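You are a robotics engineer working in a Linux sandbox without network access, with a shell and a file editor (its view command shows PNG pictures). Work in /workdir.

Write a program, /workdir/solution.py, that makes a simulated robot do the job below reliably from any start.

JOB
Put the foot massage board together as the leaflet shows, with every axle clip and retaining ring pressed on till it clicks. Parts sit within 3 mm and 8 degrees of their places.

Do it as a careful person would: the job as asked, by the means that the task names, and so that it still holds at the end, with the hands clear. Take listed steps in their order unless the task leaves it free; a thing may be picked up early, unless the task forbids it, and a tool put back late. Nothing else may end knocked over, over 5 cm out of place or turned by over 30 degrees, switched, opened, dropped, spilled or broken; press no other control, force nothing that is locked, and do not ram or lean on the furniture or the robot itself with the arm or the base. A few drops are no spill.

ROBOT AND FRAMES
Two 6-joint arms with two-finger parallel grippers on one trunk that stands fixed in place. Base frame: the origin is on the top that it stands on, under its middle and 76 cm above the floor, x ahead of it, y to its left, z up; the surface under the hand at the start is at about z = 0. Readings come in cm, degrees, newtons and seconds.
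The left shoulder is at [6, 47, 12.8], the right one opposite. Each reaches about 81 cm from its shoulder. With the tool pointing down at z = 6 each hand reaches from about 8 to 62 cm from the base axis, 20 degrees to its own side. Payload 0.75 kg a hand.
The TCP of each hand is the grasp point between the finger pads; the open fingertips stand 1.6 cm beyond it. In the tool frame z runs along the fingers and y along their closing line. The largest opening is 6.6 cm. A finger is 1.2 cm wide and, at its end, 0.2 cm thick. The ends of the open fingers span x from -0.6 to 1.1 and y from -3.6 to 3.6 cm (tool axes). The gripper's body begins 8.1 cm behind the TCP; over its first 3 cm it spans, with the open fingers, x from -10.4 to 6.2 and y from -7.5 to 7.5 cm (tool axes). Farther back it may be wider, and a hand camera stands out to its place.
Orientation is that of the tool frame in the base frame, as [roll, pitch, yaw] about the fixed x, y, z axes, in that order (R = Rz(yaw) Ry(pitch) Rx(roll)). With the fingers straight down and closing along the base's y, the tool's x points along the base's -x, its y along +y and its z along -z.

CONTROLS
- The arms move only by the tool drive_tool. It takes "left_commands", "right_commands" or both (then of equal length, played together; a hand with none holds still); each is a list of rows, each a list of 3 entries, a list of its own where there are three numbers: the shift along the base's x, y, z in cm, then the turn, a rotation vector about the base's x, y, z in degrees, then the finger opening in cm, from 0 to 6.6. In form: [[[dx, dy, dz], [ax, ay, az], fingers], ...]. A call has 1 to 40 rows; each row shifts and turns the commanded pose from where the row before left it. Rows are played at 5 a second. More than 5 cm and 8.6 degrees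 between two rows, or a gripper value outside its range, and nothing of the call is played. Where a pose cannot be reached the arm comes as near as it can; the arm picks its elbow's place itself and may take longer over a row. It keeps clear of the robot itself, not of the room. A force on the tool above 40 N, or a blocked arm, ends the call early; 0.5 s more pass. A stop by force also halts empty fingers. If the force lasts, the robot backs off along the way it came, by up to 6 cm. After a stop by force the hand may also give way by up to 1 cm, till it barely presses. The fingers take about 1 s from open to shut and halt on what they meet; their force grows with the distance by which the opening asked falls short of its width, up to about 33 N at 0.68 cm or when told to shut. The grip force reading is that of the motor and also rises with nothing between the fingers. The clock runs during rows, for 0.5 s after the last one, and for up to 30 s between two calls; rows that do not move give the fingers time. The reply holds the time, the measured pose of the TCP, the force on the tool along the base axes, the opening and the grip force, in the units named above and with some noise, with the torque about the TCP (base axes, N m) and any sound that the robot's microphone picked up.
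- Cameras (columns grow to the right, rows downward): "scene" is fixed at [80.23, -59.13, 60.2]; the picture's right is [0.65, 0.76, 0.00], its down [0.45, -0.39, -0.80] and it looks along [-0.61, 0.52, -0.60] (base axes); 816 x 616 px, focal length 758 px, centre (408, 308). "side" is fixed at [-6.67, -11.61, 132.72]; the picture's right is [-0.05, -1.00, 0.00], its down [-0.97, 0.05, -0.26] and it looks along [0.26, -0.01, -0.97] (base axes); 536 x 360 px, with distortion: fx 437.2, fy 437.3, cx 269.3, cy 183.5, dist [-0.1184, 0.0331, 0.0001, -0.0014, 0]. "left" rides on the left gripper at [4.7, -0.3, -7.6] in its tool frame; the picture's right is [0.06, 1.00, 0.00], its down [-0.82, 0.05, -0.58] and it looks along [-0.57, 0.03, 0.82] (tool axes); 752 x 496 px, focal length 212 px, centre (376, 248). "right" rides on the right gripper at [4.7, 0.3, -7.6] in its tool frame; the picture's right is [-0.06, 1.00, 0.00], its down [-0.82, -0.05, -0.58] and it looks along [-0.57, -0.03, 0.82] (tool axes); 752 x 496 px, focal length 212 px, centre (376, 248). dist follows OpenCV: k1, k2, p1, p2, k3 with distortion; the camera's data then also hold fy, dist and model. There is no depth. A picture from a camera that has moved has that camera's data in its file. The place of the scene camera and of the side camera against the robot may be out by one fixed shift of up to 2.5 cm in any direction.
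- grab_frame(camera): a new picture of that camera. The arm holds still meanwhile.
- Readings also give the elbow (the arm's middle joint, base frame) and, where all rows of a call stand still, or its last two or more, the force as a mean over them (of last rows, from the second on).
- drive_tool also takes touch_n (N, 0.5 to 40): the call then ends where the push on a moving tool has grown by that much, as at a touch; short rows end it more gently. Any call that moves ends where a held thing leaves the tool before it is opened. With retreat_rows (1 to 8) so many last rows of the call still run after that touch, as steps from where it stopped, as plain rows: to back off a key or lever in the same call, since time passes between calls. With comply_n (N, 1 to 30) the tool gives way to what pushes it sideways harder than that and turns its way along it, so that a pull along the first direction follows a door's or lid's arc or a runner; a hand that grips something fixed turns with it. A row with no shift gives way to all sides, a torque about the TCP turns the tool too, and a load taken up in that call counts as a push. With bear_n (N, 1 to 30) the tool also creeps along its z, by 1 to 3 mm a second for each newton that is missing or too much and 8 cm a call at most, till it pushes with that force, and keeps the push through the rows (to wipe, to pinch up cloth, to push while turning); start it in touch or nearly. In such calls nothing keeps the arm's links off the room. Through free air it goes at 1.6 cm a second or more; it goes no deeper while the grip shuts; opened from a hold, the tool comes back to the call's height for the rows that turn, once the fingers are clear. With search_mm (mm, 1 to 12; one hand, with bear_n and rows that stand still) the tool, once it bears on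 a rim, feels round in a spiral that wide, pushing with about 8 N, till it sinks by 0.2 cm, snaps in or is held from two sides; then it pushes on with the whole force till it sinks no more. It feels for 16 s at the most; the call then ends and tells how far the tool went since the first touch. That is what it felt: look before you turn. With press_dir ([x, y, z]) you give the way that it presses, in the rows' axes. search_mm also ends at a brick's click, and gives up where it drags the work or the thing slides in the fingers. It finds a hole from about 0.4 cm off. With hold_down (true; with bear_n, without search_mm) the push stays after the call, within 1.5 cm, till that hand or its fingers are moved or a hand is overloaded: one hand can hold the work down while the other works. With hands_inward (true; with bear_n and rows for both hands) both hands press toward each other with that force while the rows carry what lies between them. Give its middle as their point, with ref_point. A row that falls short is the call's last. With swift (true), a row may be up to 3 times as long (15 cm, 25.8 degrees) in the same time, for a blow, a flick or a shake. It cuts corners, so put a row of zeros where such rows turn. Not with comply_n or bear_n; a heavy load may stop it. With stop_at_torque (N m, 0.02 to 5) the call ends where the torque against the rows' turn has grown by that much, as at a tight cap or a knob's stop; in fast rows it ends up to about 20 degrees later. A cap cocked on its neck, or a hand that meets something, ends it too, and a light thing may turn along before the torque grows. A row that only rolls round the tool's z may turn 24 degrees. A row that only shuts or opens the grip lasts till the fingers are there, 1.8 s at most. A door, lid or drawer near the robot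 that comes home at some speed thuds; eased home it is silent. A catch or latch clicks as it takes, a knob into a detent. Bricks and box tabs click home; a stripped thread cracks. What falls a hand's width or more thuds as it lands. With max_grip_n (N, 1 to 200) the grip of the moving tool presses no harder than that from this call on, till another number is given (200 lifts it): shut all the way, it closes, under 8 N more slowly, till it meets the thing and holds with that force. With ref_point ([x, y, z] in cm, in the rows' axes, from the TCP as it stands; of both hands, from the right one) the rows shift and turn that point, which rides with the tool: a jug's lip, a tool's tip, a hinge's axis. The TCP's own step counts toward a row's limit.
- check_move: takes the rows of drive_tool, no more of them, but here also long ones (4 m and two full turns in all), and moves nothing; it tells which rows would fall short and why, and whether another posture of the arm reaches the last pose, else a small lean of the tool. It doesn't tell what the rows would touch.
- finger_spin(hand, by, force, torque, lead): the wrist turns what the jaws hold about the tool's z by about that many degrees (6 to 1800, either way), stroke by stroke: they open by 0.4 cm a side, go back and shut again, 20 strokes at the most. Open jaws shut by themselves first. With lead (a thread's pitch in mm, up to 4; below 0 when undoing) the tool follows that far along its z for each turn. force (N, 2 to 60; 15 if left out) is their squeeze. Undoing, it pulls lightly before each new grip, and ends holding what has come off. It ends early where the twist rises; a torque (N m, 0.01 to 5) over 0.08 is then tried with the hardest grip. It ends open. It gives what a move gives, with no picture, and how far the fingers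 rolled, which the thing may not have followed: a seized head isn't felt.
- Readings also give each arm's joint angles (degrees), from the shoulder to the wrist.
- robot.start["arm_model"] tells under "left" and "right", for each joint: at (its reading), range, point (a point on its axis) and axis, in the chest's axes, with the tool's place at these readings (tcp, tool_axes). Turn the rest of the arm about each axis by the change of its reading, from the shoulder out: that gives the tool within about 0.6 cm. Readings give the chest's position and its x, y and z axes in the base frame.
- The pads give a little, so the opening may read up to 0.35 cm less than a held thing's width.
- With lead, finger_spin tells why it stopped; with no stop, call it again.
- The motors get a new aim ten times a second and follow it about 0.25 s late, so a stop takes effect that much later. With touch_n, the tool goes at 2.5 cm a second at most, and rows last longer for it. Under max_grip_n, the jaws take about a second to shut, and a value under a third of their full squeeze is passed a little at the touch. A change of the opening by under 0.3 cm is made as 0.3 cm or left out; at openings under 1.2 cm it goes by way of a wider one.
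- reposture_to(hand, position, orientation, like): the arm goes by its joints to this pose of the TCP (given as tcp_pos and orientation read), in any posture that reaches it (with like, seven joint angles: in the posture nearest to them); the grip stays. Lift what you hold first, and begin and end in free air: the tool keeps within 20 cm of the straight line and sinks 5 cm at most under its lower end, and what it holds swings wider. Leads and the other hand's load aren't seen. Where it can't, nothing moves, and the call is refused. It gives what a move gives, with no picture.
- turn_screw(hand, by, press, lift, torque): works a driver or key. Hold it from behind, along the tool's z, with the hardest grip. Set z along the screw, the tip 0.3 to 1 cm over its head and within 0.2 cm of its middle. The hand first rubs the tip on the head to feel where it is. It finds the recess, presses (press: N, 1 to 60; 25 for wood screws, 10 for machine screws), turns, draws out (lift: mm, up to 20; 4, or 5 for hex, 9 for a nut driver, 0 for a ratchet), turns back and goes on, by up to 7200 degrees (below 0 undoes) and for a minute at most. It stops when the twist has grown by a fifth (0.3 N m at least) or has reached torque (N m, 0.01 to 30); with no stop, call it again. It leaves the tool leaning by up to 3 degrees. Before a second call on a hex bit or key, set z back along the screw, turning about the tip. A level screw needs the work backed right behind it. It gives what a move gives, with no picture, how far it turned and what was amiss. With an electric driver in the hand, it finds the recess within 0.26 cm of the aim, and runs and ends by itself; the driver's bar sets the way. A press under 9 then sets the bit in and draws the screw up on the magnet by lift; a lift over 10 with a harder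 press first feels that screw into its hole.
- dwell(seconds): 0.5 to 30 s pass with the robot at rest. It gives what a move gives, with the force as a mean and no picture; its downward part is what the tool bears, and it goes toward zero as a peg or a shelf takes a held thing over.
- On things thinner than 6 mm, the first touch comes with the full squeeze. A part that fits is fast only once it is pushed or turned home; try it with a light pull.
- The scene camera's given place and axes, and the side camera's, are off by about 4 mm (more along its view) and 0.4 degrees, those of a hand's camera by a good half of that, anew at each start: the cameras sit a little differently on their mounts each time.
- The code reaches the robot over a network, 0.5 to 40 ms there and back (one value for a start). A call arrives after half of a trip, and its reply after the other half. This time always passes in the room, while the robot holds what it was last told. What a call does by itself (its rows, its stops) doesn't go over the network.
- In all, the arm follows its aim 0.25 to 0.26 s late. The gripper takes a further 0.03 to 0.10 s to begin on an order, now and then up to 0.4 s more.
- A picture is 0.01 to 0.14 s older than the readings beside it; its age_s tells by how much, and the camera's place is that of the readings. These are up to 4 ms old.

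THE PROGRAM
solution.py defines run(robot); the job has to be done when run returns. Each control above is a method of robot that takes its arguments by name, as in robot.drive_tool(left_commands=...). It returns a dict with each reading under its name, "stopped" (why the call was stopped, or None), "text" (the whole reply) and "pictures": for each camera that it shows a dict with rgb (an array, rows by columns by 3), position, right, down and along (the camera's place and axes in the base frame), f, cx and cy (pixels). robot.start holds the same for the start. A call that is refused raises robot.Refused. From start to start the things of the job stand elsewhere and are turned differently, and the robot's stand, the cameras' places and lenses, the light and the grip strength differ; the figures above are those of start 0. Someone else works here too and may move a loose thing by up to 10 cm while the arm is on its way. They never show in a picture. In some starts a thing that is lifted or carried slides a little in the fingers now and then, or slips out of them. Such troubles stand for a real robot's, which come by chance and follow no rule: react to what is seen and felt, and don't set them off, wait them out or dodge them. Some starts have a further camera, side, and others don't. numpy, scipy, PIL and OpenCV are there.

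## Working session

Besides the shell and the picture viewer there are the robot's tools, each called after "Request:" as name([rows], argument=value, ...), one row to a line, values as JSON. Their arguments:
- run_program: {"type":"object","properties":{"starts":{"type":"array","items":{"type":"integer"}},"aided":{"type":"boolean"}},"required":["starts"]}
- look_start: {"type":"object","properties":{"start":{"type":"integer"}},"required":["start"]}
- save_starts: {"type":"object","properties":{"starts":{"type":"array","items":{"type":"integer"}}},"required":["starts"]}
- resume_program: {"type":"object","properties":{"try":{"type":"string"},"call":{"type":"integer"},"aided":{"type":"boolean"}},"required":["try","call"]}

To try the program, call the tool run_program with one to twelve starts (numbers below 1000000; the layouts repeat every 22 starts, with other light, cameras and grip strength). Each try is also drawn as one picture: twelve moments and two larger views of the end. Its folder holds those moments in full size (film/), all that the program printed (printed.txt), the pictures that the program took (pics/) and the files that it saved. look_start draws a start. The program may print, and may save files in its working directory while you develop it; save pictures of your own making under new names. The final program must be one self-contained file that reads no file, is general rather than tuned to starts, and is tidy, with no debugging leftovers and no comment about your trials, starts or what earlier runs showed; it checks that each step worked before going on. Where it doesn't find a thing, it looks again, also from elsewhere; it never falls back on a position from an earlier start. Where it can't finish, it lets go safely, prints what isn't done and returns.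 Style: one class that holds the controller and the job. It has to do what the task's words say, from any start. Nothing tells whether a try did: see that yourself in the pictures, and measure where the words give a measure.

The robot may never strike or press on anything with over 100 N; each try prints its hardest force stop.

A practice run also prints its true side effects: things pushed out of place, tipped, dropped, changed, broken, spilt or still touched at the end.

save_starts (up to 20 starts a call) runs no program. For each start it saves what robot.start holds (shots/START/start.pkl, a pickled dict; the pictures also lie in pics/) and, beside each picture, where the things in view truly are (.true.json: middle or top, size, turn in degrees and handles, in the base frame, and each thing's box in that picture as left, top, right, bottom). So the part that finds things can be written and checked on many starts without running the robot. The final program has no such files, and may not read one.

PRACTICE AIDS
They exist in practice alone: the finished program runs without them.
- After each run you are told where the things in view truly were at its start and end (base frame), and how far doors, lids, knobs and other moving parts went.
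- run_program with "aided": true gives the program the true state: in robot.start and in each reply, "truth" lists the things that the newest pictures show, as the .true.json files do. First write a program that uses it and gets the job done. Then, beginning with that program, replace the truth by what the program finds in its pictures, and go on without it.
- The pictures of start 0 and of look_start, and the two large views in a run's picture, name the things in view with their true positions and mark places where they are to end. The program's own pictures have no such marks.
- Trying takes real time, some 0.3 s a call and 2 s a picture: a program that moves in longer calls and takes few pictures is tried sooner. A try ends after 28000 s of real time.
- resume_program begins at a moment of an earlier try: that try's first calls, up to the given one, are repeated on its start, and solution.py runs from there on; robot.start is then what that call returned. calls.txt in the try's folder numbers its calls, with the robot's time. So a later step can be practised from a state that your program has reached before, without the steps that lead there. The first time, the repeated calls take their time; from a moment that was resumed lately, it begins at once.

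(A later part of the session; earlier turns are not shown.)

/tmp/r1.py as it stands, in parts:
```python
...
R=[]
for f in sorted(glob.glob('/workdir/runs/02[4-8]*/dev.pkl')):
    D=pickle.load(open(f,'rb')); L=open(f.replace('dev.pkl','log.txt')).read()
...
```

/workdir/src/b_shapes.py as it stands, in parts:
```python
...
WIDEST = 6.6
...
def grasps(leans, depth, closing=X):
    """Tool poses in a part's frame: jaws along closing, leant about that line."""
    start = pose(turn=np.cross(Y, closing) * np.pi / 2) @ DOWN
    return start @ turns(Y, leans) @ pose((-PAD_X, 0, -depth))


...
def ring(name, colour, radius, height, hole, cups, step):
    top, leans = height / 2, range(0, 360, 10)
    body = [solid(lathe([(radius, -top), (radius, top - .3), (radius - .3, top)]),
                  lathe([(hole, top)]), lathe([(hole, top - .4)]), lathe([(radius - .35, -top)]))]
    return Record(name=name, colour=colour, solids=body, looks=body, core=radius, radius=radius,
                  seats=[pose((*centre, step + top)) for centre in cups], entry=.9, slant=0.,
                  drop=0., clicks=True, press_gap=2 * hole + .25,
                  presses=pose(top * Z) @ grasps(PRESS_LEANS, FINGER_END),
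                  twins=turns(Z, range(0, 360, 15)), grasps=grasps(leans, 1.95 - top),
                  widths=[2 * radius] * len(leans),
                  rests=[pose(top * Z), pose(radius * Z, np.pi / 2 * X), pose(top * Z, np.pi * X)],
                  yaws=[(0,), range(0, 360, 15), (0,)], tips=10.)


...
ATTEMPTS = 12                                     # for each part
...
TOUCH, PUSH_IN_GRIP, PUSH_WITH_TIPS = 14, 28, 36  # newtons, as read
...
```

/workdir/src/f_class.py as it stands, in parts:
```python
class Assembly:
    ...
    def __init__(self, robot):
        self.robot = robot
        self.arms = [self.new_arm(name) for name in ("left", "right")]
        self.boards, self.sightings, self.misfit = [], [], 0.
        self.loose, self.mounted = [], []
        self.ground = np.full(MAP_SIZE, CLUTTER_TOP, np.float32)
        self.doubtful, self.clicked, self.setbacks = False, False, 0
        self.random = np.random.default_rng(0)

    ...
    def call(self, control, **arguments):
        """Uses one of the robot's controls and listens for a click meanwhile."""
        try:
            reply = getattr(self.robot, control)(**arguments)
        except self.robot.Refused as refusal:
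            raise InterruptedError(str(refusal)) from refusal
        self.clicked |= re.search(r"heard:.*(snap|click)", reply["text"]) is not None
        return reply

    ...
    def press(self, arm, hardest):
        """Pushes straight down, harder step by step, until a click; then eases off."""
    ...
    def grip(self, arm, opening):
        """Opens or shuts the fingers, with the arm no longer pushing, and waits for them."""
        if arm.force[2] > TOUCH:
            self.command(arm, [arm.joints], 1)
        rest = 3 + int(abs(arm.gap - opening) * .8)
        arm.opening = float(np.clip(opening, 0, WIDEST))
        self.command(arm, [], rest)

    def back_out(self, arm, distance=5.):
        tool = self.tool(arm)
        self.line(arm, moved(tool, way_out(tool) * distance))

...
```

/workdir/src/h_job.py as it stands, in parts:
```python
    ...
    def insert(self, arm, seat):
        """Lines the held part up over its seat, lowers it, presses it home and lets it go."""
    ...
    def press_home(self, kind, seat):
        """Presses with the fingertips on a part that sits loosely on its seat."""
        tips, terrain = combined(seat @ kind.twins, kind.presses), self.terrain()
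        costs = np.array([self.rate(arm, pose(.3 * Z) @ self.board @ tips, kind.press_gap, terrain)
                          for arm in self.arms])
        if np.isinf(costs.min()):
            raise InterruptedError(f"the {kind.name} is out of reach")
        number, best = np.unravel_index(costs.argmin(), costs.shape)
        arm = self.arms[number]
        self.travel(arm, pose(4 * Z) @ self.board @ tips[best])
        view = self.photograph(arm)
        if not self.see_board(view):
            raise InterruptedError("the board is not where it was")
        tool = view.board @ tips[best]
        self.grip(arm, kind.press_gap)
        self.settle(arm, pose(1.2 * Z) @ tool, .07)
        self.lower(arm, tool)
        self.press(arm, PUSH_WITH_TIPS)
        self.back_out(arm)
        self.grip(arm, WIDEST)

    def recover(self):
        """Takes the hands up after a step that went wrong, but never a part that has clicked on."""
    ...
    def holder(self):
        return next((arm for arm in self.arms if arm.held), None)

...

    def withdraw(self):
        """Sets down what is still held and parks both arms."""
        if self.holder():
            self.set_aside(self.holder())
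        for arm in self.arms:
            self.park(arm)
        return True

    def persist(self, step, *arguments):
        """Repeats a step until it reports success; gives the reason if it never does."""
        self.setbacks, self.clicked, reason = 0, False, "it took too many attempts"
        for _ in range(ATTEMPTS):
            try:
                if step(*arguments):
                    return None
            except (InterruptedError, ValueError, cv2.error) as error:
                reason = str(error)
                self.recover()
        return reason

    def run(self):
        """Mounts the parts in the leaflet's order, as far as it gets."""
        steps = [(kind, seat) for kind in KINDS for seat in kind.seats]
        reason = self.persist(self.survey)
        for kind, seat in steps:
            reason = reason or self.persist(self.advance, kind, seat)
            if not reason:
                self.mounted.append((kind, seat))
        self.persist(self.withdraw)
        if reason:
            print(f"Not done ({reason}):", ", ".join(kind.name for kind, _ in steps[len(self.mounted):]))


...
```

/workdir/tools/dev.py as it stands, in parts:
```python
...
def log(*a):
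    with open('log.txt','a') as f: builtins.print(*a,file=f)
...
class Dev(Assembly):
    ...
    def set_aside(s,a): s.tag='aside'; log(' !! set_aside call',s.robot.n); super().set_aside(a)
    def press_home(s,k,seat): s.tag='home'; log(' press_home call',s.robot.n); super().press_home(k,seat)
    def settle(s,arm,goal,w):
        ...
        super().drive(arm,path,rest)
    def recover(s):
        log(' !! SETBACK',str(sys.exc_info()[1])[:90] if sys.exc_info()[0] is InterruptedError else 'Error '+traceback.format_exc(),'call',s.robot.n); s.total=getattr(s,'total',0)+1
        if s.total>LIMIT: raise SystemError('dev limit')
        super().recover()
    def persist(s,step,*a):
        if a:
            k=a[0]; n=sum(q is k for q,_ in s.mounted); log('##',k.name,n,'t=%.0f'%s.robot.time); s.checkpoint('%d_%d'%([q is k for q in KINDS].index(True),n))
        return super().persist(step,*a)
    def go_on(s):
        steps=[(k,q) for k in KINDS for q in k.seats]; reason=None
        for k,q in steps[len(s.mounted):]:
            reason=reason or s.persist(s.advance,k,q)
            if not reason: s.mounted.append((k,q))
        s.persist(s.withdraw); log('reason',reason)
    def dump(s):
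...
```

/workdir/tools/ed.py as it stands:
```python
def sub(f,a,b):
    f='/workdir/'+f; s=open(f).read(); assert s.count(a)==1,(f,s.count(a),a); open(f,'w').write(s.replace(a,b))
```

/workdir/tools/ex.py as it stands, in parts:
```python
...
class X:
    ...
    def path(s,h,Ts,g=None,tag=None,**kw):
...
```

```bash
cd /workdir && python3 - <<'E'
import sys; sys.path.insert(0,'tools')
from ed import sub
sub('src/b_shapes.py','grasps(leans, 1.95 - top)','grasps(leans, 2.15 - top)')
sub('src/f_class.py','''        self.doubtful, self.clicked, self.setbacks = False, False, 0
''','''        self.doubtful, self.clicked, self.loosened, self.setbacks = False, False, 0, 0
''')
sub('src/f_class.py','''        """Uses one of the robot's controls and listens for a click meanwhile."""''','''        """Uses one of the robot's controls and listens for parts that click on or pop off."""''')
sub('src/f_class.py','''        self.clicked |= re.search(r"heard:.*(snap|click)", reply["text"]) is not None
''','''        for sound in re.findall("snap|click|pop", " ".join(re.findall("heard:.*", reply["text"]))):
            self.loosened += sound == "pop" and not self.clicked
            self.clicked = sound != "pop"
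''')
sub('src/h_job.py','''        self.press(arm, PUSH_WITH_TIPS)
        self.back_out(arm)
        self.grip(arm, WIDEST)
''','''        self.press(arm, PUSH_WITH_TIPS)
        self.back_out(arm)
        self.grip(arm, WIDEST)
        return True
''')
sub('src/h_job.py','''    def persist(self, step, *arguments):''','''    def persist(self, step, *arguments, attempts=ATTEMPTS):''')
sub('src/h_job.py','''        for _ in range(ATTEMPTS):
            try:''','''        for _ in range(attempts):
            try:''')
sub('src/h_job.py','''    def withdraw(self):''','''    def refasten(self):
        """Presses the clips and rings again as long as one that popped off has not clicked."""
        for kind, seat in self.mounted[::-1]:
            if self.loosened and kind.clicks and not self.holder():
                self.persist(self.press_home, kind, seat, attempts=2)
                self.loosened -= self.clicked

    def withdraw(self):''')
sub('src/h_job.py','''        self.persist(self.withdraw)
        if reason:
''','''        self.refasten()
        self.persist(self.withdraw)
        if self.loosened:
            print("Not done: a clip or ring has popped off and did not click on again")
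        if reason:
''')
sub('tools/dev.py','''    def persist(s,step,*a):''','''    def persist(s,step,*a,**kw):''')
sub('tools/dev.py','''        return super().persist(step,*a)''','''        return super().persist(step,*a,**kw)''')
sub('tools/dev.py','''s.robot.n); super().press_home(k,seat)''','''s.robot.n); return super().press_home(k,seat)''')
sub('tools/dev.py','''        s.persist(s.withdraw); log('reason',reason)''','''        s.refasten(); s.persist(s.withdraw); log('reason',reason,'loosened',s.loosened)''')
sub('tools/dev.py','''    def recover(s):''','''    def recover(s):''')
E
sed -i 's/thud\\|SLID/thud\\|pop/' br.sh; ./build.sh; cat br.sh; cp devsol.py solution.py; python3 -c "import sys; sys.path.insert(0,'tools'); import dev"
```

```text
#!/bin/sh
# troubles only
for r in "$@"; do d=$(ls -d /workdir/runs/$r* | tail -1); echo "=== $d"; grep "!!\|END\|^stock\|out of reach\|stopped\|lay \|press_home\|Error\|dev limit\|seated False\|thud\|pop" $d/log.txt | cut -c1-150 | head -${N:-25}; done
```

Request:
run_program(starts=[1012,1013,1014,1015,1016,1017,1018,1019,1020,1021,1023,1029], aided=true)

```text
start 1012: the program ran to its end; ended at 745 s after 549 calls; force stops 0; side effects: none; picture: runs/033_start1012/film.png
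truly, at the start (base frame, cm): massage board middle [33.9, -12.8, 2.4], turned -87.0 degrees; ribbed roller middle [36.5, 10.2, 2.8], turned -84.0 degrees; fluted roller middle [35.7, 18.2, 2.8], turned -84.0 degrees; large steel ball middle [26.0, -32.8, 2.7], turned -90.0 degrees; large steel ball middle [26.0, -45.2, 2.7], turned -90.0 degrees; small steel ball middle [25.9, -39.0, 2.3], turned -90.0 degrees; small steel ball middle [26.4, -42.0, 2.3], turned 153.0 degrees; axle clip middle [25.0, 19.6, 1.8], turned 6.0 degrees; axle clip middle [25.4, 15.2, 1.8], turned 6.0 degrees; axle clip middle [25.8, 10.9, 1.8], turned 6.0 degrees; axle clip middle [26.3, 6.5, 1.8], turned 6.0 degrees; large retaining ring middle [33.5, -33.4, 1.8], turned -90.0 degrees; large retaining ring middle [42.8, -41.3, 1.8], turned 175.0 degrees; small retaining ring middle [43.2, -33.2, 1.7], turned 162.0 degrees; small retaining ring middle [32.7, -45.0, 1.7], turned -90.0 degrees; table box left latch middle [33.7, -52.7, 11.9], turned to 148.0 degrees (shut 0.0, open 150.0)
truly, at the end (base frame, cm): massage board middle [33.8, -12.8, 2.4], turned -88.0 degrees; ribbed roller middle [33.4, -2.9, 4.1], turned -88.0 degrees; fluted roller middle [33.8, -9.4, 4.2], turned 92.0 degrees; large steel ball middle [37.7, -16.2, 3.8], turned -88.0 degrees; large steel ball middle [30.6, -23.2, 3.8], turned -133.0 degrees; small steel ball middle [37.9, -22.8, 3.4], turned -74.0 degrees; small steel ball middle [30.3, -16.6, 3.4], turned 126.0 degrees; axle clip middle [28.0, -3.1, 4.4], turned 92.0 degrees; axle clip middle [28.3, -9.6, 4.4], turned -87.0 degrees; axle clip middle [39.1, -9.1, 4.4], turned 92.0 degrees; axle clip middle [38.8, -2.6, 4.4], turned -88.0 degrees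; large retaining ring middle [37.7, -16.3, 3.9], turned -54.0 degrees; large retaining ring middle [30.6, -23.2, 3.9], turned -135.0 degrees; small retaining ring middle [30.3, -16.6, 3.5], turned -150.0 degrees; small retaining ring middle [38.0, -22.8, 3.5], turned -83.0 degrees; table box left latch middle [33.7, -52.7, 11.9], turned to 148.0 degrees (shut 0.0, open 150.0)
truly, parts that move: table box left latch turns from 0 (shut) to 150 (open) degrees: 148 at the start, 148 to 148 on the way, 148 at the end

start 1013: the program ran to its end; ended at 786 s after 552 calls; force stops 0; side effects: none; picture: runs/033_start1013/film.png
truly, at the start (base frame, cm): massage board middle [26.6, -13.2, 2.4], turned 88.0 degrees; ribbed roller middle [30.7, 8.7, 2.8], turned -89.0 degrees; fluted roller middle [30.5, 16.7, 2.8], turned -89.0 degrees; large steel ball middle [21.0, -32.8, 2.7], turned -90.0 degrees; large steel ball middle [21.0, -45.2, 2.7], turned -90.0 degrees; small steel ball middle [21.0, -39.0, 2.3], turned -90.0 degrees; small steel ball middle [28.5, -39.0, 2.3], turned -90.0 degrees; axle clip middle [20.0, 19.0, 1.8], turned 1.0 degrees; axle clip middle [20.1, 14.6, 1.8], turned 1.0 degrees; axle clip middle [20.2, 10.2, 1.8], turned 1.0 degrees; axle clip middle [20.3, 5.8, 1.8], turned 1.0 degrees; large retaining ring middle [28.5, -33.4, 1.8], turned -90.0 degrees; large retaining ring middle [35.5, -44.6, 1.8], turned -90.0 degrees; small retaining ring middle [37.0, -37.6, 1.7], turned -13.0 degrees; small retaining ring middle [27.7, -45.0, 1.7], turned -90.0 degrees; shorts middle [48.9, 55.9, 1.0], its own corners (two of the hem, then the upper outer ends) [[22.7, 65.6, 0.2], [27.7, 42.5, 0.2], [74.2, 48.8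, 1.4], [68.7, 68.6, 0.2]], the middle of its top edge [72.2, 56.9, 0.6], 49% lying open
truly, at the end (base frame, cm): massage board middle [26.6, -13.2, 2.4], turned 88.0 degrees; ribbed roller middle [26.2, -23.2, 4.2], turned -93.0 degrees; fluted roller middle [26.3, -16.7, 4.2], turned 88.0 degrees; large steel ball middle [23.0, -9.4, 3.8], turned -77.0 degrees; large steel ball middle [30.7, -3.1, 3.8], turned -86.0 degrees; small steel ball middle [23.3, -2.9, 3.4], turned -32.0 degrees; small steel ball middle [30.4, -9.7, 3.4], turned -61.0 degrees; axle clip middle [31.8, -16.9, 4.4], turned -92.0 degrees; axle clip middle [21.0, -16.4, 4.4], turned -92.0 degrees; axle clip middle [31.5, -23.4, 4.4], turned 87.0 degrees; axle clip middle [20.7, -22.9, 4.4], turned -92.0 degrees; large retaining ring middle [23.0, -9.4, 3.9], turned -60.0 degrees; large retaining ring middle [30.7, -3.1, 3.9], turned -150.0 degrees; small retaining ring middle [30.4, -9.7, 3.5], turned 75.0 degrees; small retaining ring middle [23.3, -2.8, 3.5], turned -144.0 degrees; table box left latch middle [28.7, -52.7, 11.9], turned to 148.0 degrees (shut 0.0, open 150.0)
truly, parts that move: table box left latch turns from 0 (shut) to 150 (open) degrees: 148 at the start, 148 to 148 on the way, 148 at the end

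start 1014: the program ran to its end; ended at 685 s after 504 calls; force stops 0; side effects: none; picture: runs/033_start1014/film.png
truly, at the start (base frame, cm): massage board middle [30.3, -18.5, 2.4], turned -95.0 degrees; ribbed roller middle [31.7, 5.5, 2.8], turned -83.0 degrees; fluted roller middle [30.7, 13.5, 2.8], turned -83.0 degrees; large steel ball middle [21.0, -37.8, 2.7], turned -90.0 degrees; large steel ball middle [21.0, -50.2, 2.7], turned -90.0 degrees; small steel ball middle [21.0, -44.0, 2.3], turned -90.0 degrees; small steel ball middle [28.5, -44.0, 2.3], turned -90.0 degrees; axle clip middle [20.0, 14.7, 1.8], turned 7.0 degrees; axle clip middle [20.6, 10.3, 1.8], turned 7.0 degrees; axle clip middle [21.1, 5.9, 1.8], turned 7.0 degrees; axle clip middle [21.6, 1.6, 1.8], turned 7.0 degrees; large retaining ring middle [28.5, -38.4, 1.8], turned -90.0 degrees; large retaining ring middle [38.3, -48.8, 1.8], turned -176.0 degrees; small retaining ring middle [35.9, -40.0, 1.7], turned -90.0 degrees; small retaining ring middle [27.7, -50.0, 1.7], turned -90.0 degrees; table box left latch middle [28.7, -57.7, 11.9], turned to 148.0 degrees (shut 0.0, open 150.0)
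truly, at the end (base frame, cm): massage board middle [30.3, -18.6, 2.4], turned -95.0 degrees; ribbed roller middle [31.1, -8.7, 4.1], turned -95.0 degrees; fluted roller middle [30.6, -15.1, 4.1], turned 85.0 degrees; large steel ball middle [33.6, -22.5, 3.8], turned -79.0 degrees; large steel ball middle [25.7, -28.4, 3.8], turned -78.0 degrees; small steel ball middle [33.0, -29.1, 3.4], turned -50.0 degrees; small steel ball middle [26.3, -21.9, 3.4], turned -49.0 degrees; axle clip middle [25.2, -14.7, 4.4], turned -95.0 degrees; axle clip middle [36.0, -15.6, 4.4], turned 85.0 degrees; axle clip middle [25.8, -8.2, 4.4], turned -95.0 degrees; axle clip middle [36.5, -9.1, 4.4], turned -95.0 degrees; large retaining ring middle [25.7, -28.5, 3.9], turned -48.0 degrees; large retaining ring middle [33.7, -22.5, 3.9], turned -168.0 degrees; small retaining ring middle [26.3, -21.9, 3.5], turned -51.0 degrees; small retaining ring middle [33.1, -29.1, 3.5], turned -84.0 degrees; table box left latch middle [28.7, -57.7, 11.9], turned to 148.0 degrees (shut 0.0, open 150.0)
truly, parts that move: table box left latch turns from 0 (shut) to 150 (open) degrees: 148 at the start, 148 to 148 on the way, 148 at the end

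start 1015: the program ran to its end; ended at 752 s after 543 calls; force stops 1, the hardest at 40 N; side effects: none; picture: runs/033_start1015/film.png
truly, at the start (base frame, cm): massage board middle [29.0, 2.7, 2.4], turned -174.0 degrees; ribbed roller middle [37.0, 19.1, 2.8], turned -90.0 degrees; fluted roller middle [37.0, 27.1, 2.8], turned -90.0 degrees; large steel ball middle [26.0, -22.8, 2.7], turned -90.0 degrees; large steel ball middle [26.0, -35.2, 2.7], turned -90.0 degrees; small steel ball middle [26.0, -29.0, 2.3], turned -90.0 degrees; small steel ball middle [33.5, -29.0, 2.3], turned -90.0 degrees; axle clip middle [26.5, 29.6, 1.8], turned 0.0 degrees; axle clip middle [26.5, 25.2, 1.8], turned 0.0 degrees; axle clip middle [26.5, 20.8, 1.8], turned 0.0 degrees; axle clip middle [26.5, 16.4, 1.8], turned 0.0 degrees; large retaining ring middle [33.5, -23.4, 1.8], turned -90.0 degrees; large retaining ring middle [45.0, -38.1, 1.4], turned -91.0 degrees; small retaining ring middle [41.4, -29.7, 1.7], turned -146.0 degrees; small retaining ring middle [32.7, -35.0, 1.7], turned -90.0 degrees; table box left latch middle [34.3, -42.6, 11.9], turned to 148.0 degrees (shut 0.0, open 150.0)
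truly, at the end (base frame, cm): massage board middle [29.0, 2.9, 2.4], turned -174.0 degrees; ribbed roller middle [38.9, 4.0, 4.1], turned -174.0 degrees; fluted roller middle [32.5, 3.3, 4.1], turned -173.0 degrees; large steel ball middle [25.9, -1.2, 3.8], turned -68.0 degrees; large steel ball middle [18.4, 5.4, 3.8], turned -70.0 degrees; small steel ball middle [24.9, 6.2, 3.4], turned -24.0 degrees; small steel ball middle [19.2, -1.9, 3.4], turned -41.0 degrees; axle clip middle [33.0, -2.1, 4.4], turned -174.0 degrees; axle clip middle [39.5, -1.3, 4.4], turned -173.0 degrees; axle clip middle [38.3, 9.4, 4.4], turned 7.0 degrees; axle clip middle [31.8, 8.7, 4.4], turned 7.0 degrees; large retaining ring middle [25.8, -1.2, 3.9], turned -83.0 degrees; large retaining ring middle [18.4, 5.5, 3.9], turned 80.0 degrees; small retaining ring middle [25.0, 6.2, 3.5], turned -101.0 degrees; small retaining ring middle [19.2, -1.9, 3.5], turned -74.0 degrees; table box left latch middle [34.3, -42.6, 11.9], turned to 148.0 degrees (shut 0.0, open 150.0)
truly, parts that move: table box left latch turns from 0 (shut) to 150 (open) degrees: 148 at the start, 148 to 148 on the way, 148 at the end

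start 1016: the program ran to its end; ended at 783 s after 547 calls; force stops 0; side effects: none; picture: runs/033_start1016/film.png
truly, at the start (base frame, cm): massage board middle [26.1, -21.2, 2.4], turned -179.0 degrees; ribbed roller middle [31.6, 2.7, 2.8], turned -93.0 degrees; fluted roller middle [32.0, 10.7, 2.8], turned -93.0 degrees; large steel ball middle [21.0, -37.8, 2.7], turned -90.0 degrees; large steel ball middle [21.0, -50.2, 2.7], turned -90.0 degrees; small steel ball middle [21.0, -44.0, 2.3], turned -90.0 degrees; small steel ball middle [28.5, -44.0, 2.3], turned -90.0 degrees; axle clip middle [19.8, 13.4, 1.6], turned 147.0 degrees; axle clip middle [21.5, 9.4, 1.8], turned -3.0 degrees; axle clip middle [21.2, 5.0, 1.8], turned -3.0 degrees; axle clip middle [21.0, 0.6, 1.8], turned -3.0 degrees; large retaining ring middle [28.5, -38.4, 1.8], turned -90.0 degrees; large retaining ring middle [35.5, -49.6, 1.8], turned -90.0 degrees; small retaining ring middle [35.9, -40.0, 1.7], turned -90.0 degrees; small retaining ring middle [27.7, -50.0, 1.7], turned -90.0 degrees; table box left latch middle [28.7, -57.7, 11.9], turned to 148.0 degrees (shut 0.0, open 150.0)
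truly, at the end (base frame, cm): massage board middle [26.1, -21.2, 2.4], turned -179.0 degrees; ribbed roller middle [36.1, -21.0, 4.1], turned 1.0 degrees; fluted roller middle [29.5, -21.2, 4.1], turned 1.0 degrees; large steel ball middle [22.5, -25.0, 3.8], turned -74.0 degrees; large steel ball middle [15.7, -17.7, 3.8], turned -43.0 degrees; small steel ball middle [15.9, -25.1, 3.4], turned -14.0 degrees; small steel ball middle [22.4, -17.5, 3.4], turned -30.0 degrees; axle clip middle [29.5, -15.8, 4.4], turned 1.0 degrees; axle clip middle [29.7, -26.6, 4.4], turned 1.0 degrees; axle clip middle [36.0, -15.6, 4.4], turned -179.0 degrees; axle clip middle [36.2, -26.4, 4.4], turned 2.0 degrees; large retaining ring middle [22.5, -25.0, 3.9], turned -37.0 degrees; large retaining ring middle [15.8, -17.7, 3.9], turned -72.0 degrees; small retaining ring middle [22.4, -17.6, 3.5], turned -17.0 degrees; small retaining ring middle [15.9, -25.1, 3.5], turned -52.0 degrees; table box left latch middle [28.7, -57.7, 11.9], turned to 148.0 degrees (shut 0.0, open 150.0)
truly, parts that move: table box left latch turns from 0 (shut) to 150 (open) degrees: 148 at the start, 148 to 148 on the way, 148 at the end

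start 1017: the program ran to its end; ended at 862 s after 608 calls; force stops 0; side effects: none; picture: runs/033_start1017/film.png
truly, at the start (base frame, cm): massage board middle [33.5, -18.8, 2.4], turned -92.0 degrees; ribbed roller middle [36.2, 3.8, 2.8], turned -84.0 degrees; fluted roller middle [35.4, 11.7, 2.8], turned -84.0 degrees; large steel ball middle [26.0, -37.8, 2.7], turned -90.0 degrees; large steel ball middle [26.0, -50.2, 2.7], turned -90.0 degrees; small steel ball middle [24.4, -45.4, 2.3], turned -106.0 degrees; small steel ball middle [33.5, -44.0, 2.3], turned -90.0 degrees; axle clip middle [24.7, 13.2, 1.8], turned 6.0 degrees; axle clip middle [23.6, 9.8, 1.6], turned -178.0 degrees; axle clip middle [25.6, 4.4, 1.8], turned 6.0 degrees; axle clip middle [26.0, 0.1, 1.8], turned 6.0 degrees; large retaining ring middle [33.5, -38.4, 1.8], turned -90.0 degrees; large retaining ring middle [41.6, -47.2, 1.8], turned 132.0 degrees; small retaining ring middle [40.9, -37.7, 1.7], turned 165.0 degrees; small retaining ring middle [32.7, -50.0, 1.7], turned -90.0 degrees; table box left latch middle [33.7, -57.7, 11.9], turned to 148.0 degrees (shut 0.0, open 150.0)
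truly, at the end (base frame, cm): massage board middle [33.5, -18.8, 2.4], turned -92.0 degrees; ribbed roller middle [33.7, -8.7, 4.1], turned -92.0 degrees; fluted roller middle [33.7, -15.3, 4.1], turned 88.0 degrees; large steel ball middle [37.1, -22.5, 3.8], turned -77.0 degrees; large steel ball middle [29.5, -28.8, 3.8], turned -137.0 degrees; small steel ball middle [29.7, -22.2, 3.4], turned -65.0 degrees; small steel ball middle [36.8, -29.0, 3.4], turned -77.0 degrees; axle clip middle [39.0, -15.5, 4.4], turned 89.0 degrees; axle clip middle [28.2, -15.1, 4.4], turned -92.0 degrees; axle clip middle [28.5, -8.6, 4.4], turned -92.0 degrees; axle clip middle [39.3, -9.0, 4.4], turned -92.0 degrees; large retaining ring middle [29.5, -28.8, 3.9], turned -63.0 degrees; large retaining ring middle [37.1, -22.5, 3.9], turned 139.0 degrees; small retaining ring middle [29.7, -22.2, 3.5], turned -168.0 degrees; small retaining ring middle [36.9, -29.1, 3.5], turned 103.0 degrees; table box left latch middle [33.7, -57.7, 11.9], turned to 148.0 degrees (shut 0.0, open 150.0)
truly, parts that move: table box left latch turns from 0 (shut) to 150 (open) degrees: 148 at the start, 148 to 148 on the way, 148 at the end

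start 1018: the program ran to its end; ended at 795 s after 566 calls; force stops 0; side effects: none; picture: runs/033_start1018/film.png
truly, at the start (base frame, cm): massage board middle [29.7, -13.1, 2.4], turned -91.0 degrees; ribbed roller middle [30.9, 7.8, 2.8], turned -90.0 degrees; fluted roller middle [30.9, 15.8, 2.8], turned -90.0 degrees; large steel ball middle [21.1, -32.8, 2.7], turned -93.0 degrees; large steel ball middle [20.5, -45.2, 2.7], turned -93.0 degrees; small steel ball middle [20.8, -39.0, 2.3], turned -93.0 degrees; small steel ball middle [28.2, -39.4, 2.3], turned -93.0 degrees; axle clip middle [20.4, 18.4, 1.8], turned 0.0 degrees; axle clip middle [20.4, 14.0, 1.8], turned 0.0 degrees; axle clip middle [20.4, 9.6, 1.8], turned 0.0 degrees; axle clip middle [20.3, 5.2, 1.8], turned 0.0 degrees; large retaining ring middle [28.5, -33.8, 1.8], turned -93.0 degrees; large retaining ring middle [34.5, -48.1, 1.8], turned 74.0 degrees; small retaining ring middle [35.4, -37.1, 1.7], turned -82.0 degrees; small retaining ring middle [27.2, -45.3, 1.7], turned -93.0 degrees; shorts middle [48.9, 55.9, 1.0], its own corners (two of the hem, then the upper outer ends) [[22.7, 65.6, 0.2], [27.7, 42.5, 0.2], [74.2, 48.8, 1.4], [68.7, 68.6, 0.2]], the middle of its top edge [72.2, 57.0, 0.6], 49% lying open
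truly, at the end (base frame, cm): massage board middle [29.7, -13.1, 2.4], turned -91.0 degrees; ribbed roller middle [29.9, -3.1, 4.1], turned -91.0 degrees; fluted roller middle [29.6, -9.7, 4.1], turned -91.0 degrees; large steel ball middle [33.3, -16.7, 3.8], turned -94.0 degrees; large steel ball middle [25.8, -23.3, 3.8], turned -102.0 degrees; small steel ball middle [33.2, -23.4, 3.4], turned -108.0 degrees; small steel ball middle [26.0, -16.7, 3.4], turned -64.0 degrees; axle clip middle [24.5, -3.0, 4.4], turned 89.0 degrees; axle clip middle [24.3, -9.5, 4.4], turned -91.0 degrees; axle clip middle [35.1, -9.7, 4.4], turned 90.0 degrees; axle clip middle [35.3, -3.2, 4.4], turned 89.0 degrees; large retaining ring middle [33.3, -16.8, 3.9], turned 154.0 degrees; large retaining ring middle [25.8, -23.2, 3.9], turned 44.0 degrees; small retaining ring middle [25.9, -16.6, 3.5], turned -53.0 degrees; small retaining ring middle [33.2, -23.4, 3.5], turned -32.0 degrees; table box left latch middle [28.7, -52.7, 11.9], turned to 148.0 degrees (shut 0.0, open 150.0)
truly, parts that move: table box left latch turns from 0 (shut) to 150 (open) degrees: 148 at the start, 148 to 148 on the way, 148 at the end

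start 1019: the program ran to its end; ended at 845 s after 585 calls; force stops 0; side effects: none; picture: runs/033_start1019/film.png
truly, at the start (base frame, cm): massage board middle [21.8, -17.5, 2.4], turned -2.0 degrees; ribbed roller middle [31.6, 10.6, 2.8], turned -87.0 degrees; fluted roller middle [31.2, 18.6, 2.8], turned -87.0 degrees; large steel ball middle [21.0, -32.8, 2.7], turned -90.0 degrees; large steel ball middle [21.0, -45.2, 2.7], turned -90.0 degrees; small steel ball middle [21.0, -39.0, 2.3], turned -90.0 degrees; small steel ball middle [28.5, -39.0, 2.3], turned -90.0 degrees; axle clip middle [18.9, 19.7, 1.6], turned 164.0 degrees; axle clip middle [20.8, 16.2, 1.8], turned 3.0 degrees; axle clip middle [21.0, 11.8, 1.8], turned 3.0 degrees; axle clip middle [21.2, 7.4, 1.8], turned 3.0 degrees; large retaining ring middle [28.5, -33.4, 1.8], turned -90.0 degrees; large retaining ring middle [38.7, -45.4, 1.8], turned 92.0 degrees; small retaining ring middle [35.9, -35.0, 1.7], turned -90.0 degrees; small retaining ring middle [27.7, -45.0, 1.7], turned -90.0 degrees; shorts middle [48.9, 55.9, 1.0], its own corners (two of the hem, then the upper outer ends) [[22.7, 65.6, 0.2], [27.7, 42.5, 0.2], [74.2, 48.8, 1.4], [68.7, 68.6, 0.2]], the middle of its top edge [72.2, 56.9, 0.6], 49% lying open
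truly, at the end (base frame, cm): massage board middle [21.7, -17.4, 2.4], turned -2.0 degrees; ribbed roller middle [11.7, -17.2, 4.1], turned -2.0 degrees; fluted roller middle [18.2, -17.1, 4.1], turned 178.0 degrees; large steel ball middle [25.4, -13.8, 3.8], turned -77.0 degrees; large steel ball middle [31.7, -21.5, 3.8], turned -101.0 degrees; small steel ball middle [25.2, -21.2, 3.4], turned -31.0 degrees; small steel ball middle [32.1, -14.0, 3.4], turned -62.0 degrees; axle clip middle [18.0, -22.6, 4.4], turned -2.0 degrees; axle clip middle [18.4, -11.8, 4.4], turned -1.0 degrees; axle clip middle [11.5, -22.4, 4.4], turned -2.0 degrees; axle clip middle [11.9, -11.6, 4.4], turned -2.0 degrees; large retaining ring middle [31.8, -21.4, 3.9], turned -180.0 degrees; large retaining ring middle [25.4, -13.8, 3.9], turned 106.0 degrees; small retaining ring middle [25.2, -21.2, 3.5], turned 9.0 degrees; small retaining ring middle [32.0, -14.0, 3.5], turned -74.0 degrees; table box left latch middle [28.7, -52.7, 11.9], turned to 148.0 degrees (shut 0.0, open 150.0)
truly, parts that move: table box left latch turns from 0 (shut) to 150 (open) degrees: 148 at the start, 148 to 148 on the way, 148 at the end

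start 1020: the program ran to its end; ended at 787 s after 571 calls; force stops 0; side effects: none; picture: runs/033_start1020/film.png
truly, at the start (base frame, cm): massage board middle [30.3, -12.0, 2.4], turned -92.0 degrees; ribbed roller middle [32.0, 9.1, 2.8], turned -90.0 degrees; fluted roller middle [32.0, 17.1, 2.8], turned -90.0 degrees; large steel ball middle [21.1, -32.8, 2.7], turned -81.0 degrees; large steel ball middle [21.0, -45.2, 2.7], turned -90.0 degrees; small steel ball middle [21.0, -39.0, 2.3], turned -90.0 degrees; small steel ball middle [28.5, -39.0, 2.3], turned -90.0 degrees; axle clip middle [21.5, 19.6, 1.8], turned 0.0 degrees; axle clip middle [21.5, 15.2, 1.8], turned 0.0 degrees; axle clip middle [21.5, 10.8, 1.8], turned 0.0 degrees; axle clip middle [20.8, 5.9, 1.6], turned -65.0 degrees; large retaining ring middle [28.5, -33.4, 1.8], turned -90.0 degrees; large retaining ring middle [35.9, -42.1, 1.8], turned 178.0 degrees; small retaining ring middle [37.5, -31.2, 1.7], turned -89.0 degrees; small retaining ring middle [27.7, -45.0, 1.7], turned -90.0 degrees; table box left latch middle [28.7, -52.7, 11.9], turned to 148.0 degrees (shut 0.0, open 150.0)
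truly, at the end (base frame, cm): massage board middle [30.4, -12.0, 2.4], turned -92.0 degrees; ribbed roller middle [30.5, -2.0, 4.1], turned -92.0 degrees; fluted roller middle [30.4, -8.5, 4.1], turned -92.0 degrees; large steel ball middle [33.9, -15.7, 3.8], turned -83.0 degrees; large steel ball middle [26.3, -22.0, 3.8], turned -88.0 degrees; small steel ball middle [33.7, -22.3, 3.4], turned -46.0 degrees; small steel ball middle [26.5, -15.5, 3.4], turned -62.0 degrees; axle clip middle [25.3, -1.8, 4.4], turned 88.0 degrees; axle clip middle [36.1, -2.2, 4.4], turned -92.0 degrees; axle clip middle [35.9, -8.7, 4.4], turned 88.0 degrees; axle clip middle [25.1, -8.3, 4.4], turned 88.0 degrees; large retaining ring middle [33.9, -15.7, 3.9], turned -49.0 degrees; large retaining ring middle [26.3, -22.0, 3.9], turned -92.0 degrees; small retaining ring middle [26.6, -15.4, 3.5], turned -44.0 degrees; small retaining ring middle [33.7, -22.3, 3.5], turned -75.0 degrees; table box left latch middle [28.7, -52.7, 11.9], turned to 148.0 degrees (shut 0.0, open 150.0)
truly, parts that move: table box left latch turns from 0 (shut) to 150 (open) degrees: 148 at the start, 148 to 148 on the way, 148 at the end

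start 1021: the program ran to its end; ended at 847 s after 595 calls; force stops 0; side effects: none; picture: runs/033_start1021/film.png
truly, at the start (base frame, cm): massage board middle [29.4, -15.6, 2.4], turned -164.0 degrees; ribbed roller middle [36.1, 9.2, 2.8], turned -88.0 degrees; fluted roller middle [35.8, 17.1, 2.8], turned -88.0 degrees; large steel ball middle [26.0, -32.8, 2.7], turned -90.0 degrees; large steel ball middle [26.0, -45.2, 2.7], turned -90.0 degrees; small steel ball middle [26.0, -39.0, 2.3], turned -90.0 degrees; small steel ball middle [33.5, -39.0, 2.3], turned -90.0 degrees; axle clip middle [25.2, 19.2, 1.8], turned 2.0 degrees; axle clip middle [25.3, 14.8, 1.8], turned 2.0 degrees; axle clip middle [25.5, 10.4, 1.8], turned 2.0 degrees; axle clip middle [25.7, 6.1, 1.8], turned 2.0 degrees; large retaining ring middle [33.5, -33.4, 1.8], turned -90.0 degrees; large retaining ring middle [40.5, -44.6, 1.8], turned -90.0 degrees; small retaining ring middle [42.9, -37.0, 1.7], turned 128.0 degrees; small retaining ring middle [32.7, -45.0, 1.7], turned -90.0 degrees; table box left latch middle [33.7, -52.7, 11.9], turned to 148.0 degrees (shut 0.0, open 150.0)
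truly, at the end (base frame, cm): massage board middle [29.4, -15.6, 2.4], turned -164.0 degrees; ribbed roller middle [39.0, -12.7, 4.2], turned 16.0 degrees; fluted roller middle [32.8, -14.6, 4.1], turned -164.0 degrees; large steel ball middle [27.0, -20.1, 3.8], turned -74.0 degrees; large steel ball middle [18.6, -14.9, 3.8], turned -103.0 degrees; small steel ball middle [24.9, -13.0, 3.4], turned -59.0 degrees; small steel ball middle [20.6, -22.0, 3.4], turned -59.0 degrees; axle clip middle [31.2, -9.4, 4.4], turned 16.0 degrees; axle clip middle [34.3, -19.8, 4.4], turned 16.0 degrees; axle clip middle [37.4, -7.6, 4.4], turned 17.0 degrees; axle clip middle [40.5, -17.9, 4.4], turned 16.0 degrees; large retaining ring middle [27.0, -20.1, 3.9], turned -46.0 degrees; large retaining ring middle [18.5, -14.9, 3.9], turned -62.0 degrees; small retaining ring middle [24.9, -13.0, 3.5], turned 177.0 degrees; small retaining ring middle [20.6, -22.0, 3.5], turned -39.0 degrees; table box left latch middle [33.7, -52.7, 11.9], turned to 148.0 degrees (shut 0.0, open 150.0)
truly, parts that move: table box left latch turns from 0 (shut) to 150 (open) degrees: 148 at the start, 148 to 148 on the way, 148 at the end

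start 1023: the program ran to its end; ended at 752 s after 526 calls; force stops 0; side effects: none; picture: runs/033_start1023/film.png
truly, at the start (base frame, cm): massage board middle [30.7, -13.8, 2.4], turned -89.0 degrees; ribbed roller middle [31.8, 9.2, 2.8], turned -88.0 degrees; fluted roller middle [31.5, 17.2, 2.8], turned -88.0 degrees; large steel ball middle [21.0, -32.8, 2.7], turned -90.0 degrees; large steel ball middle [21.0, -45.2, 2.7], turned -90.0 degrees; small steel ball middle [21.0, -39.0, 2.3], turned -90.0 degrees; small steel ball middle [28.5, -39.0, 2.3], turned -90.0 degrees; axle clip middle [20.9, 19.3, 1.8], turned 2.0 degrees; axle clip middle [21.1, 14.9, 1.8], turned 2.0 degrees; axle clip middle [18.8, 10.9, 1.6], turned -93.0 degrees; axle clip middle [21.4, 6.1, 1.8], turned 2.0 degrees; large retaining ring middle [28.5, -33.4, 1.8], turned -90.0 degrees; large retaining ring middle [37.6, -45.5, 1.8], turned -24.0 degrees; small retaining ring middle [38.9, -38.1, 1.7], turned 175.0 degrees; small retaining ring middle [27.7, -45.0, 1.7], turned -90.0 degrees; table box left latch middle [28.7, -52.7, 11.9], turned to 148.0 degrees (shut 0.0, open 150.0)
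truly, at the end (base frame, cm): massage board middle [30.6, -13.8, 2.4], turned -89.0 degrees; ribbed roller middle [30.5, -3.8, 4.1], turned -89.0 degrees; fluted roller middle [30.6, -10.3, 4.1], turned -89.0 degrees; large steel ball middle [34.5, -17.3, 3.8], turned -94.0 degrees; large steel ball middle [27.1, -24.0, 3.8], turned -86.0 degrees; small steel ball middle [34.5, -23.9, 3.4], turned -59.0 degrees; small steel ball middle [27.0, -17.5, 3.4], turned -74.0 degrees; axle clip middle [25.1, -3.9, 4.4], turned 91.0 degrees; axle clip middle [36.0, -10.2, 4.4], turned 91.0 degrees; axle clip middle [25.2, -10.4, 4.4], turned 91.0 degrees; axle clip middle [35.9, -3.7, 4.4], turned -89.0 degrees; large retaining ring middle [34.4, -17.3, 3.9], turned -55.0 degrees; large retaining ring middle [27.1, -24.0, 3.9], turned -130.0 degrees; small retaining ring middle [27.0, -17.4, 3.5], turned -53.0 degrees; small retaining ring middle [34.5, -23.9, 3.5], turned -93.0 degrees; table box left latch middle [28.7, -52.7, 11.9], turned to 148.0 degrees (shut 0.0, open 150.0)
truly, parts that move: table box left latch turns from 0 (shut) to 150 (open) degrees: 148 at the start, 148 to 148 on the way, 148 at the end

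start 1029: the program ran to its end; ended at 816 s after 571 calls; force stops 0; side effects: none; picture: runs/033_start1029/film.png
truly, at the start (base frame, cm): massage board middle [27.5, -9.0, 2.4], turned 159.0 degrees; ribbed roller middle [35.8, 12.6, 2.8], turned -91.0 degrees; fluted roller middle [36.0, 20.6, 2.8], turned -91.0 degrees; large steel ball middle [26.0, -27.8, 2.7], turned -90.0 degrees; large steel ball middle [26.0, -40.2, 2.7], turned -90.0 degrees; small steel ball middle [26.0, -34.0, 2.3], turned -90.0 degrees; small steel ball middle [33.5, -34.0, 2.3], turned -90.0 degrees; axle clip middle [25.5, 23.3, 1.8], turned -1.0 degrees; axle clip middle [26.0, 18.0, 1.6], turned 115.0 degrees; axle clip middle [25.4, 14.5, 1.8], turned -1.0 degrees; axle clip middle [25.3, 10.1, 1.8], turned -1.0 degrees; large retaining ring middle [33.5, -28.4, 1.8], turned -90.0 degrees; large retaining ring middle [40.5, -39.6, 1.8], turned -90.0 degrees; small retaining ring middle [41.5, -31.5, 1.7], turned 51.0 degrees; small retaining ring middle [32.7, -40.0, 1.7], turned -90.0 degrees; table box left latch middle [33.7, -47.7, 11.9], turned to 148.0 degrees (shut 0.0, open 150.0)
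truly, at the end (base frame, cm): massage board middle [27.5, -9.0, 2.4], turned 159.0 degrees; ribbed roller middle [36.9, -12.5, 4.1], turned 160.0 degrees; fluted roller middle [30.7, -10.3, 4.1], turned 159.0 degrees; large steel ball middle [22.8, -11.1, 3.8], turned -65.0 degrees; large steel ball middle [19.2, -1.9, 3.8], turned -96.0 degrees; small steel ball middle [25.4, -4.3, 3.4], turned -65.0 degrees; small steel ball middle [16.6, -8.9, 3.4], turned -50.0 degrees; axle clip middle [28.8, -15.3, 4.4], turned -20.0 degrees; axle clip middle [32.6, -5.2, 4.4], turned -21.0 degrees; axle clip middle [38.7, -7.5, 4.4], turned -20.0 degrees; axle clip middle [34.9, -17.6, 4.4], turned -20.0 degrees; large retaining ring middle [22.8, -11.2, 3.9], turned -50.0 degrees; large retaining ring middle [19.2, -2.0, 3.9], turned -75.0 degrees; small retaining ring middle [16.6, -8.9, 3.5], turned 104.0 degrees; small retaining ring middle [25.4, -4.3, 3.5], turned -94.0 degrees; table box left latch middle [33.7, -47.7, 11.9], turned to 148.0 degrees (shut 0.0, open 150.0)
truly, parts that move: table box left latch turns from 0 (shut) to 150 (open) degrees: 148 at the start, 148 to 148 on the way, 148 at the end
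```

```bash
cd /workdir; ./br.sh $(ls runs | grep ^033_); for d in runs/033*; do echo -n "$(basename $d):$(grep -c 'heard: snap' $d/log.txt) "; done; echo; sed -i "s/02\[4-8\]\*/033*/" /tmp/r1.py; python3 /tmp/r1.py | head -50
```

```text
=== /workdir/runs/033_start1012
stock 14 missing 0 call 64 sightings 30 epochs 1
 press_home call 526
END calls 549 mounted 14 cpu 36
=== /workdir/runs/033_start1013
stock 14 missing 0 call 64 sightings 29 epochs 1
 lay [13.   -9.    1.85] up [0. 0. 1.] call 114
 lay [15.   -1.    0.83] up [0. 0. 1.] call 278
END calls 552 mounted 14 cpu 39
=== /workdir/runs/033_start1014
stock 14 missing 0 call 64 sightings 29 epochs 1
 lay [15.    1.    1.85] up [0. 0. 1.] call 110
END calls 504 mounted 14 cpu 33
=== /workdir/runs/033_start1015
stock 14 missing 0 call 64 sightings 30 epochs 2
   [call 169] stopped in row 2 (left hand): the force on the tool passed its limit at 40 N (the readings are from after the stop); the commanded pose 
 !! SETBACK stopped in row 2 (left hand): the force on the tool passed its limit at 40 N (the readings call 169
END calls 543 mounted 14 cpu 32
=== /workdir/runs/033_start1016
stock 14 missing 0 call 64 sightings 28 epochs 1
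 !! SETBACK the axle clip is not where it was call 136
stock 12 missing 0 call 176 sightings 52 epochs 1
END calls 547 mounted 14 cpu 48
=== /workdir/runs/033_start1017
stock 14 missing 0 call 64 sightings 29 epochs 1
 lay [17.    5.    1.85] up [0. 0. 1.] call 114
 lay [17.   -7.    0.83] up [0. 0. 1.] call 290
 !! SETBACK the small retaining ring is not where it was call 502
stock 2 missing 0 call 542 sightings 80 epochs 1
END calls 608 mounted 14 cpu 49
=== /workdir/runs/033_start1018
stock 14 missing 0 call 64 sightings 30 epochs 1
   [call 306] right hand out of reach, approached as far as the arm can: row 25 (row 25: the arm would meet the robot's body; short by 0.8 cm and 0.0 
   [call 308] right hand out of reach, approached as far as the arm can: row 1 (row 1: the arm would meet the robot's body; short by 1.0 cm and 0.0 de
 lay [ 13.  -25.    1.8] up [0. 0. 1.] call 320
 !! SETBACK the large retaining ring is not where it was call 410
stock 4 missing 0 call 450 sightings 78 epochs 1
END calls 566 mounted 14 cpu 42
=== /workdir/runs/033_start1019
stock 14 missing 0 call 64 sightings 29 epochs 1
 lay [17.   -3.    1.85] up [0. 0. 1.] call 114
 lay [25.   -3.    0.83] up [0. 0. 1.] call 273
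 press_home call 323
 press_home call 544
END calls 585 mounted 14 cpu 38
=== /workdir/runs/033_start1020
stock 14 missing 0 call 64 sightings 30 epochs 1
 press_home call 202
 lay [13.   9.   0.7] up [0. 1. 0.] call 290
END calls 571 mounted 14 cpu 40
=== /workdir/runs/033_start1021
stock 14 missing 0 call 64 sightings 30 epochs 1
 lay [21.   -3.    1.85] up [0. 0. 1.] call 117
 !! SETBACK the axle clip did not go down into its seat call 192
 !! SETBACK the axle clip is not where it was call 254
stock 10 missing 0 call 294 sightings 63 epochs 1
END calls 595 mounted 14 cpu 51
=== /workdir/runs/033_start1023
stock 14 missing 0 call 64 sightings 30 epochs 1
END calls 526 mounted 14 cpu 38
=== /workdir/runs/033_start1029
stock 14 missing 0 call 64 sightings 30 epochs 1
 lay [17.    7.    1.85] up [0. 0. 1.] call 79
 !! SETBACK the fluted roller did not go down into its seat call 148
 lay [17.    7.    0.83] up [0. 0. 1.] call 262
END calls 571 mounted 14 cpu 47
033_start1012:8 033_start1013:8 033_start1014:8 033_start1015:8 033_start1016:8 033_start1017:8 033_start1018:8 033_start1019:8 033_start1020:8 033_start1021:8 033_start1023:8 033_start1029:8 
large 24 tip above ring bottom [0.22 0.28 0.38 0.49 0.55]
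   large 0.22 10 0.06 15 2 -0.1   033_start1016
   large 0.24 1 0.09 21 9 -0.11   033_start1020
   large 0.27 0 0.11 18 4 -0.14   033_start1015
   large 0.29 31 0.11 15 4 -0.09   033_start1015
   large 0.3 0 0.23 16 3 -0.1   033_start1014
   large 0.31 0 0.01 20 5 -0.1   033_start1014
   large 0.34 1 0.1 15 3 -0.1   033_start1013
   large 0.35 0 0.17 17 2 -0.11   033_start1013
   large 0.35 1 0.15 20 3 -0.09   033_start1016
   large 0.36 0 0.06 17 6 -0.2   033_start1012
   large 0.36 1 0.14 17 2 -0.09   033_start1019
   large 0.38 0 0.09 22 4 -0.13   033_start1021
   large 0.38 0 0.15 17 3 -0.14   033_start1021
   large 0.39 1 0.1 19 3 -0.12   033_start1029
   large 0.48 0 0.19 18 4 -0.11   033_start1017
   large 0.5 10 0.1 17 3 -0.12  SET 033_start1018
   large 0.51 0 0.06 20 5 -0.15   033_start1017
   large 0.55 10 0.09 23 7 -0.16   033_start1023
small 24 tip above ring bottom [0.15 0.23 0.43 0.54 0.56]
   small 0.15 0 0.07 21 6 -0.09   033_start1015
   small 0.19 1 0.09 32 9 -0.22 home  033_start1019
   small 0.23 9 0.29 21 4 -0.11   033_start1015
   small 0.24 0 0.2 23 2 -0.1   033_start1021
   small 0.24 9 0.07 34 11 -0.31 home  033_start1012
   small 0.28 1 0.12 18 2 -0.11   033_start1013
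   small 0.31 1 0.15 14 2 -0.13   033_start1014
   small 0.34 10 0.07 18 5 -0.13   033_start1019
   small 0.36 10 0.2 23 5 -0.11   033_start1029
   small 0.38 1 0.12 16 3 -0.11   033_start1016
   small 0.41 20 0.13 17 3 -0.12   033_start1017
   small 0.43 0 0.1 19 2 -0.07   033_start1029
   small 0.44 1 0.19 20 5 -0.12   033_start1012
   small 0.44 9 0.13 18 3 -0.08   033_start1023
   small 0.53 1 0.15 22 9 -0.43  SET 033_start1017
   small 0.54 20 0.13 20 2 -0.12   033_start1016
   small 0.55 20 0.16 13 2 -0.06   033_start1013
   small 0.56 1 0.15 25 10 -0.55   033_start1023
```

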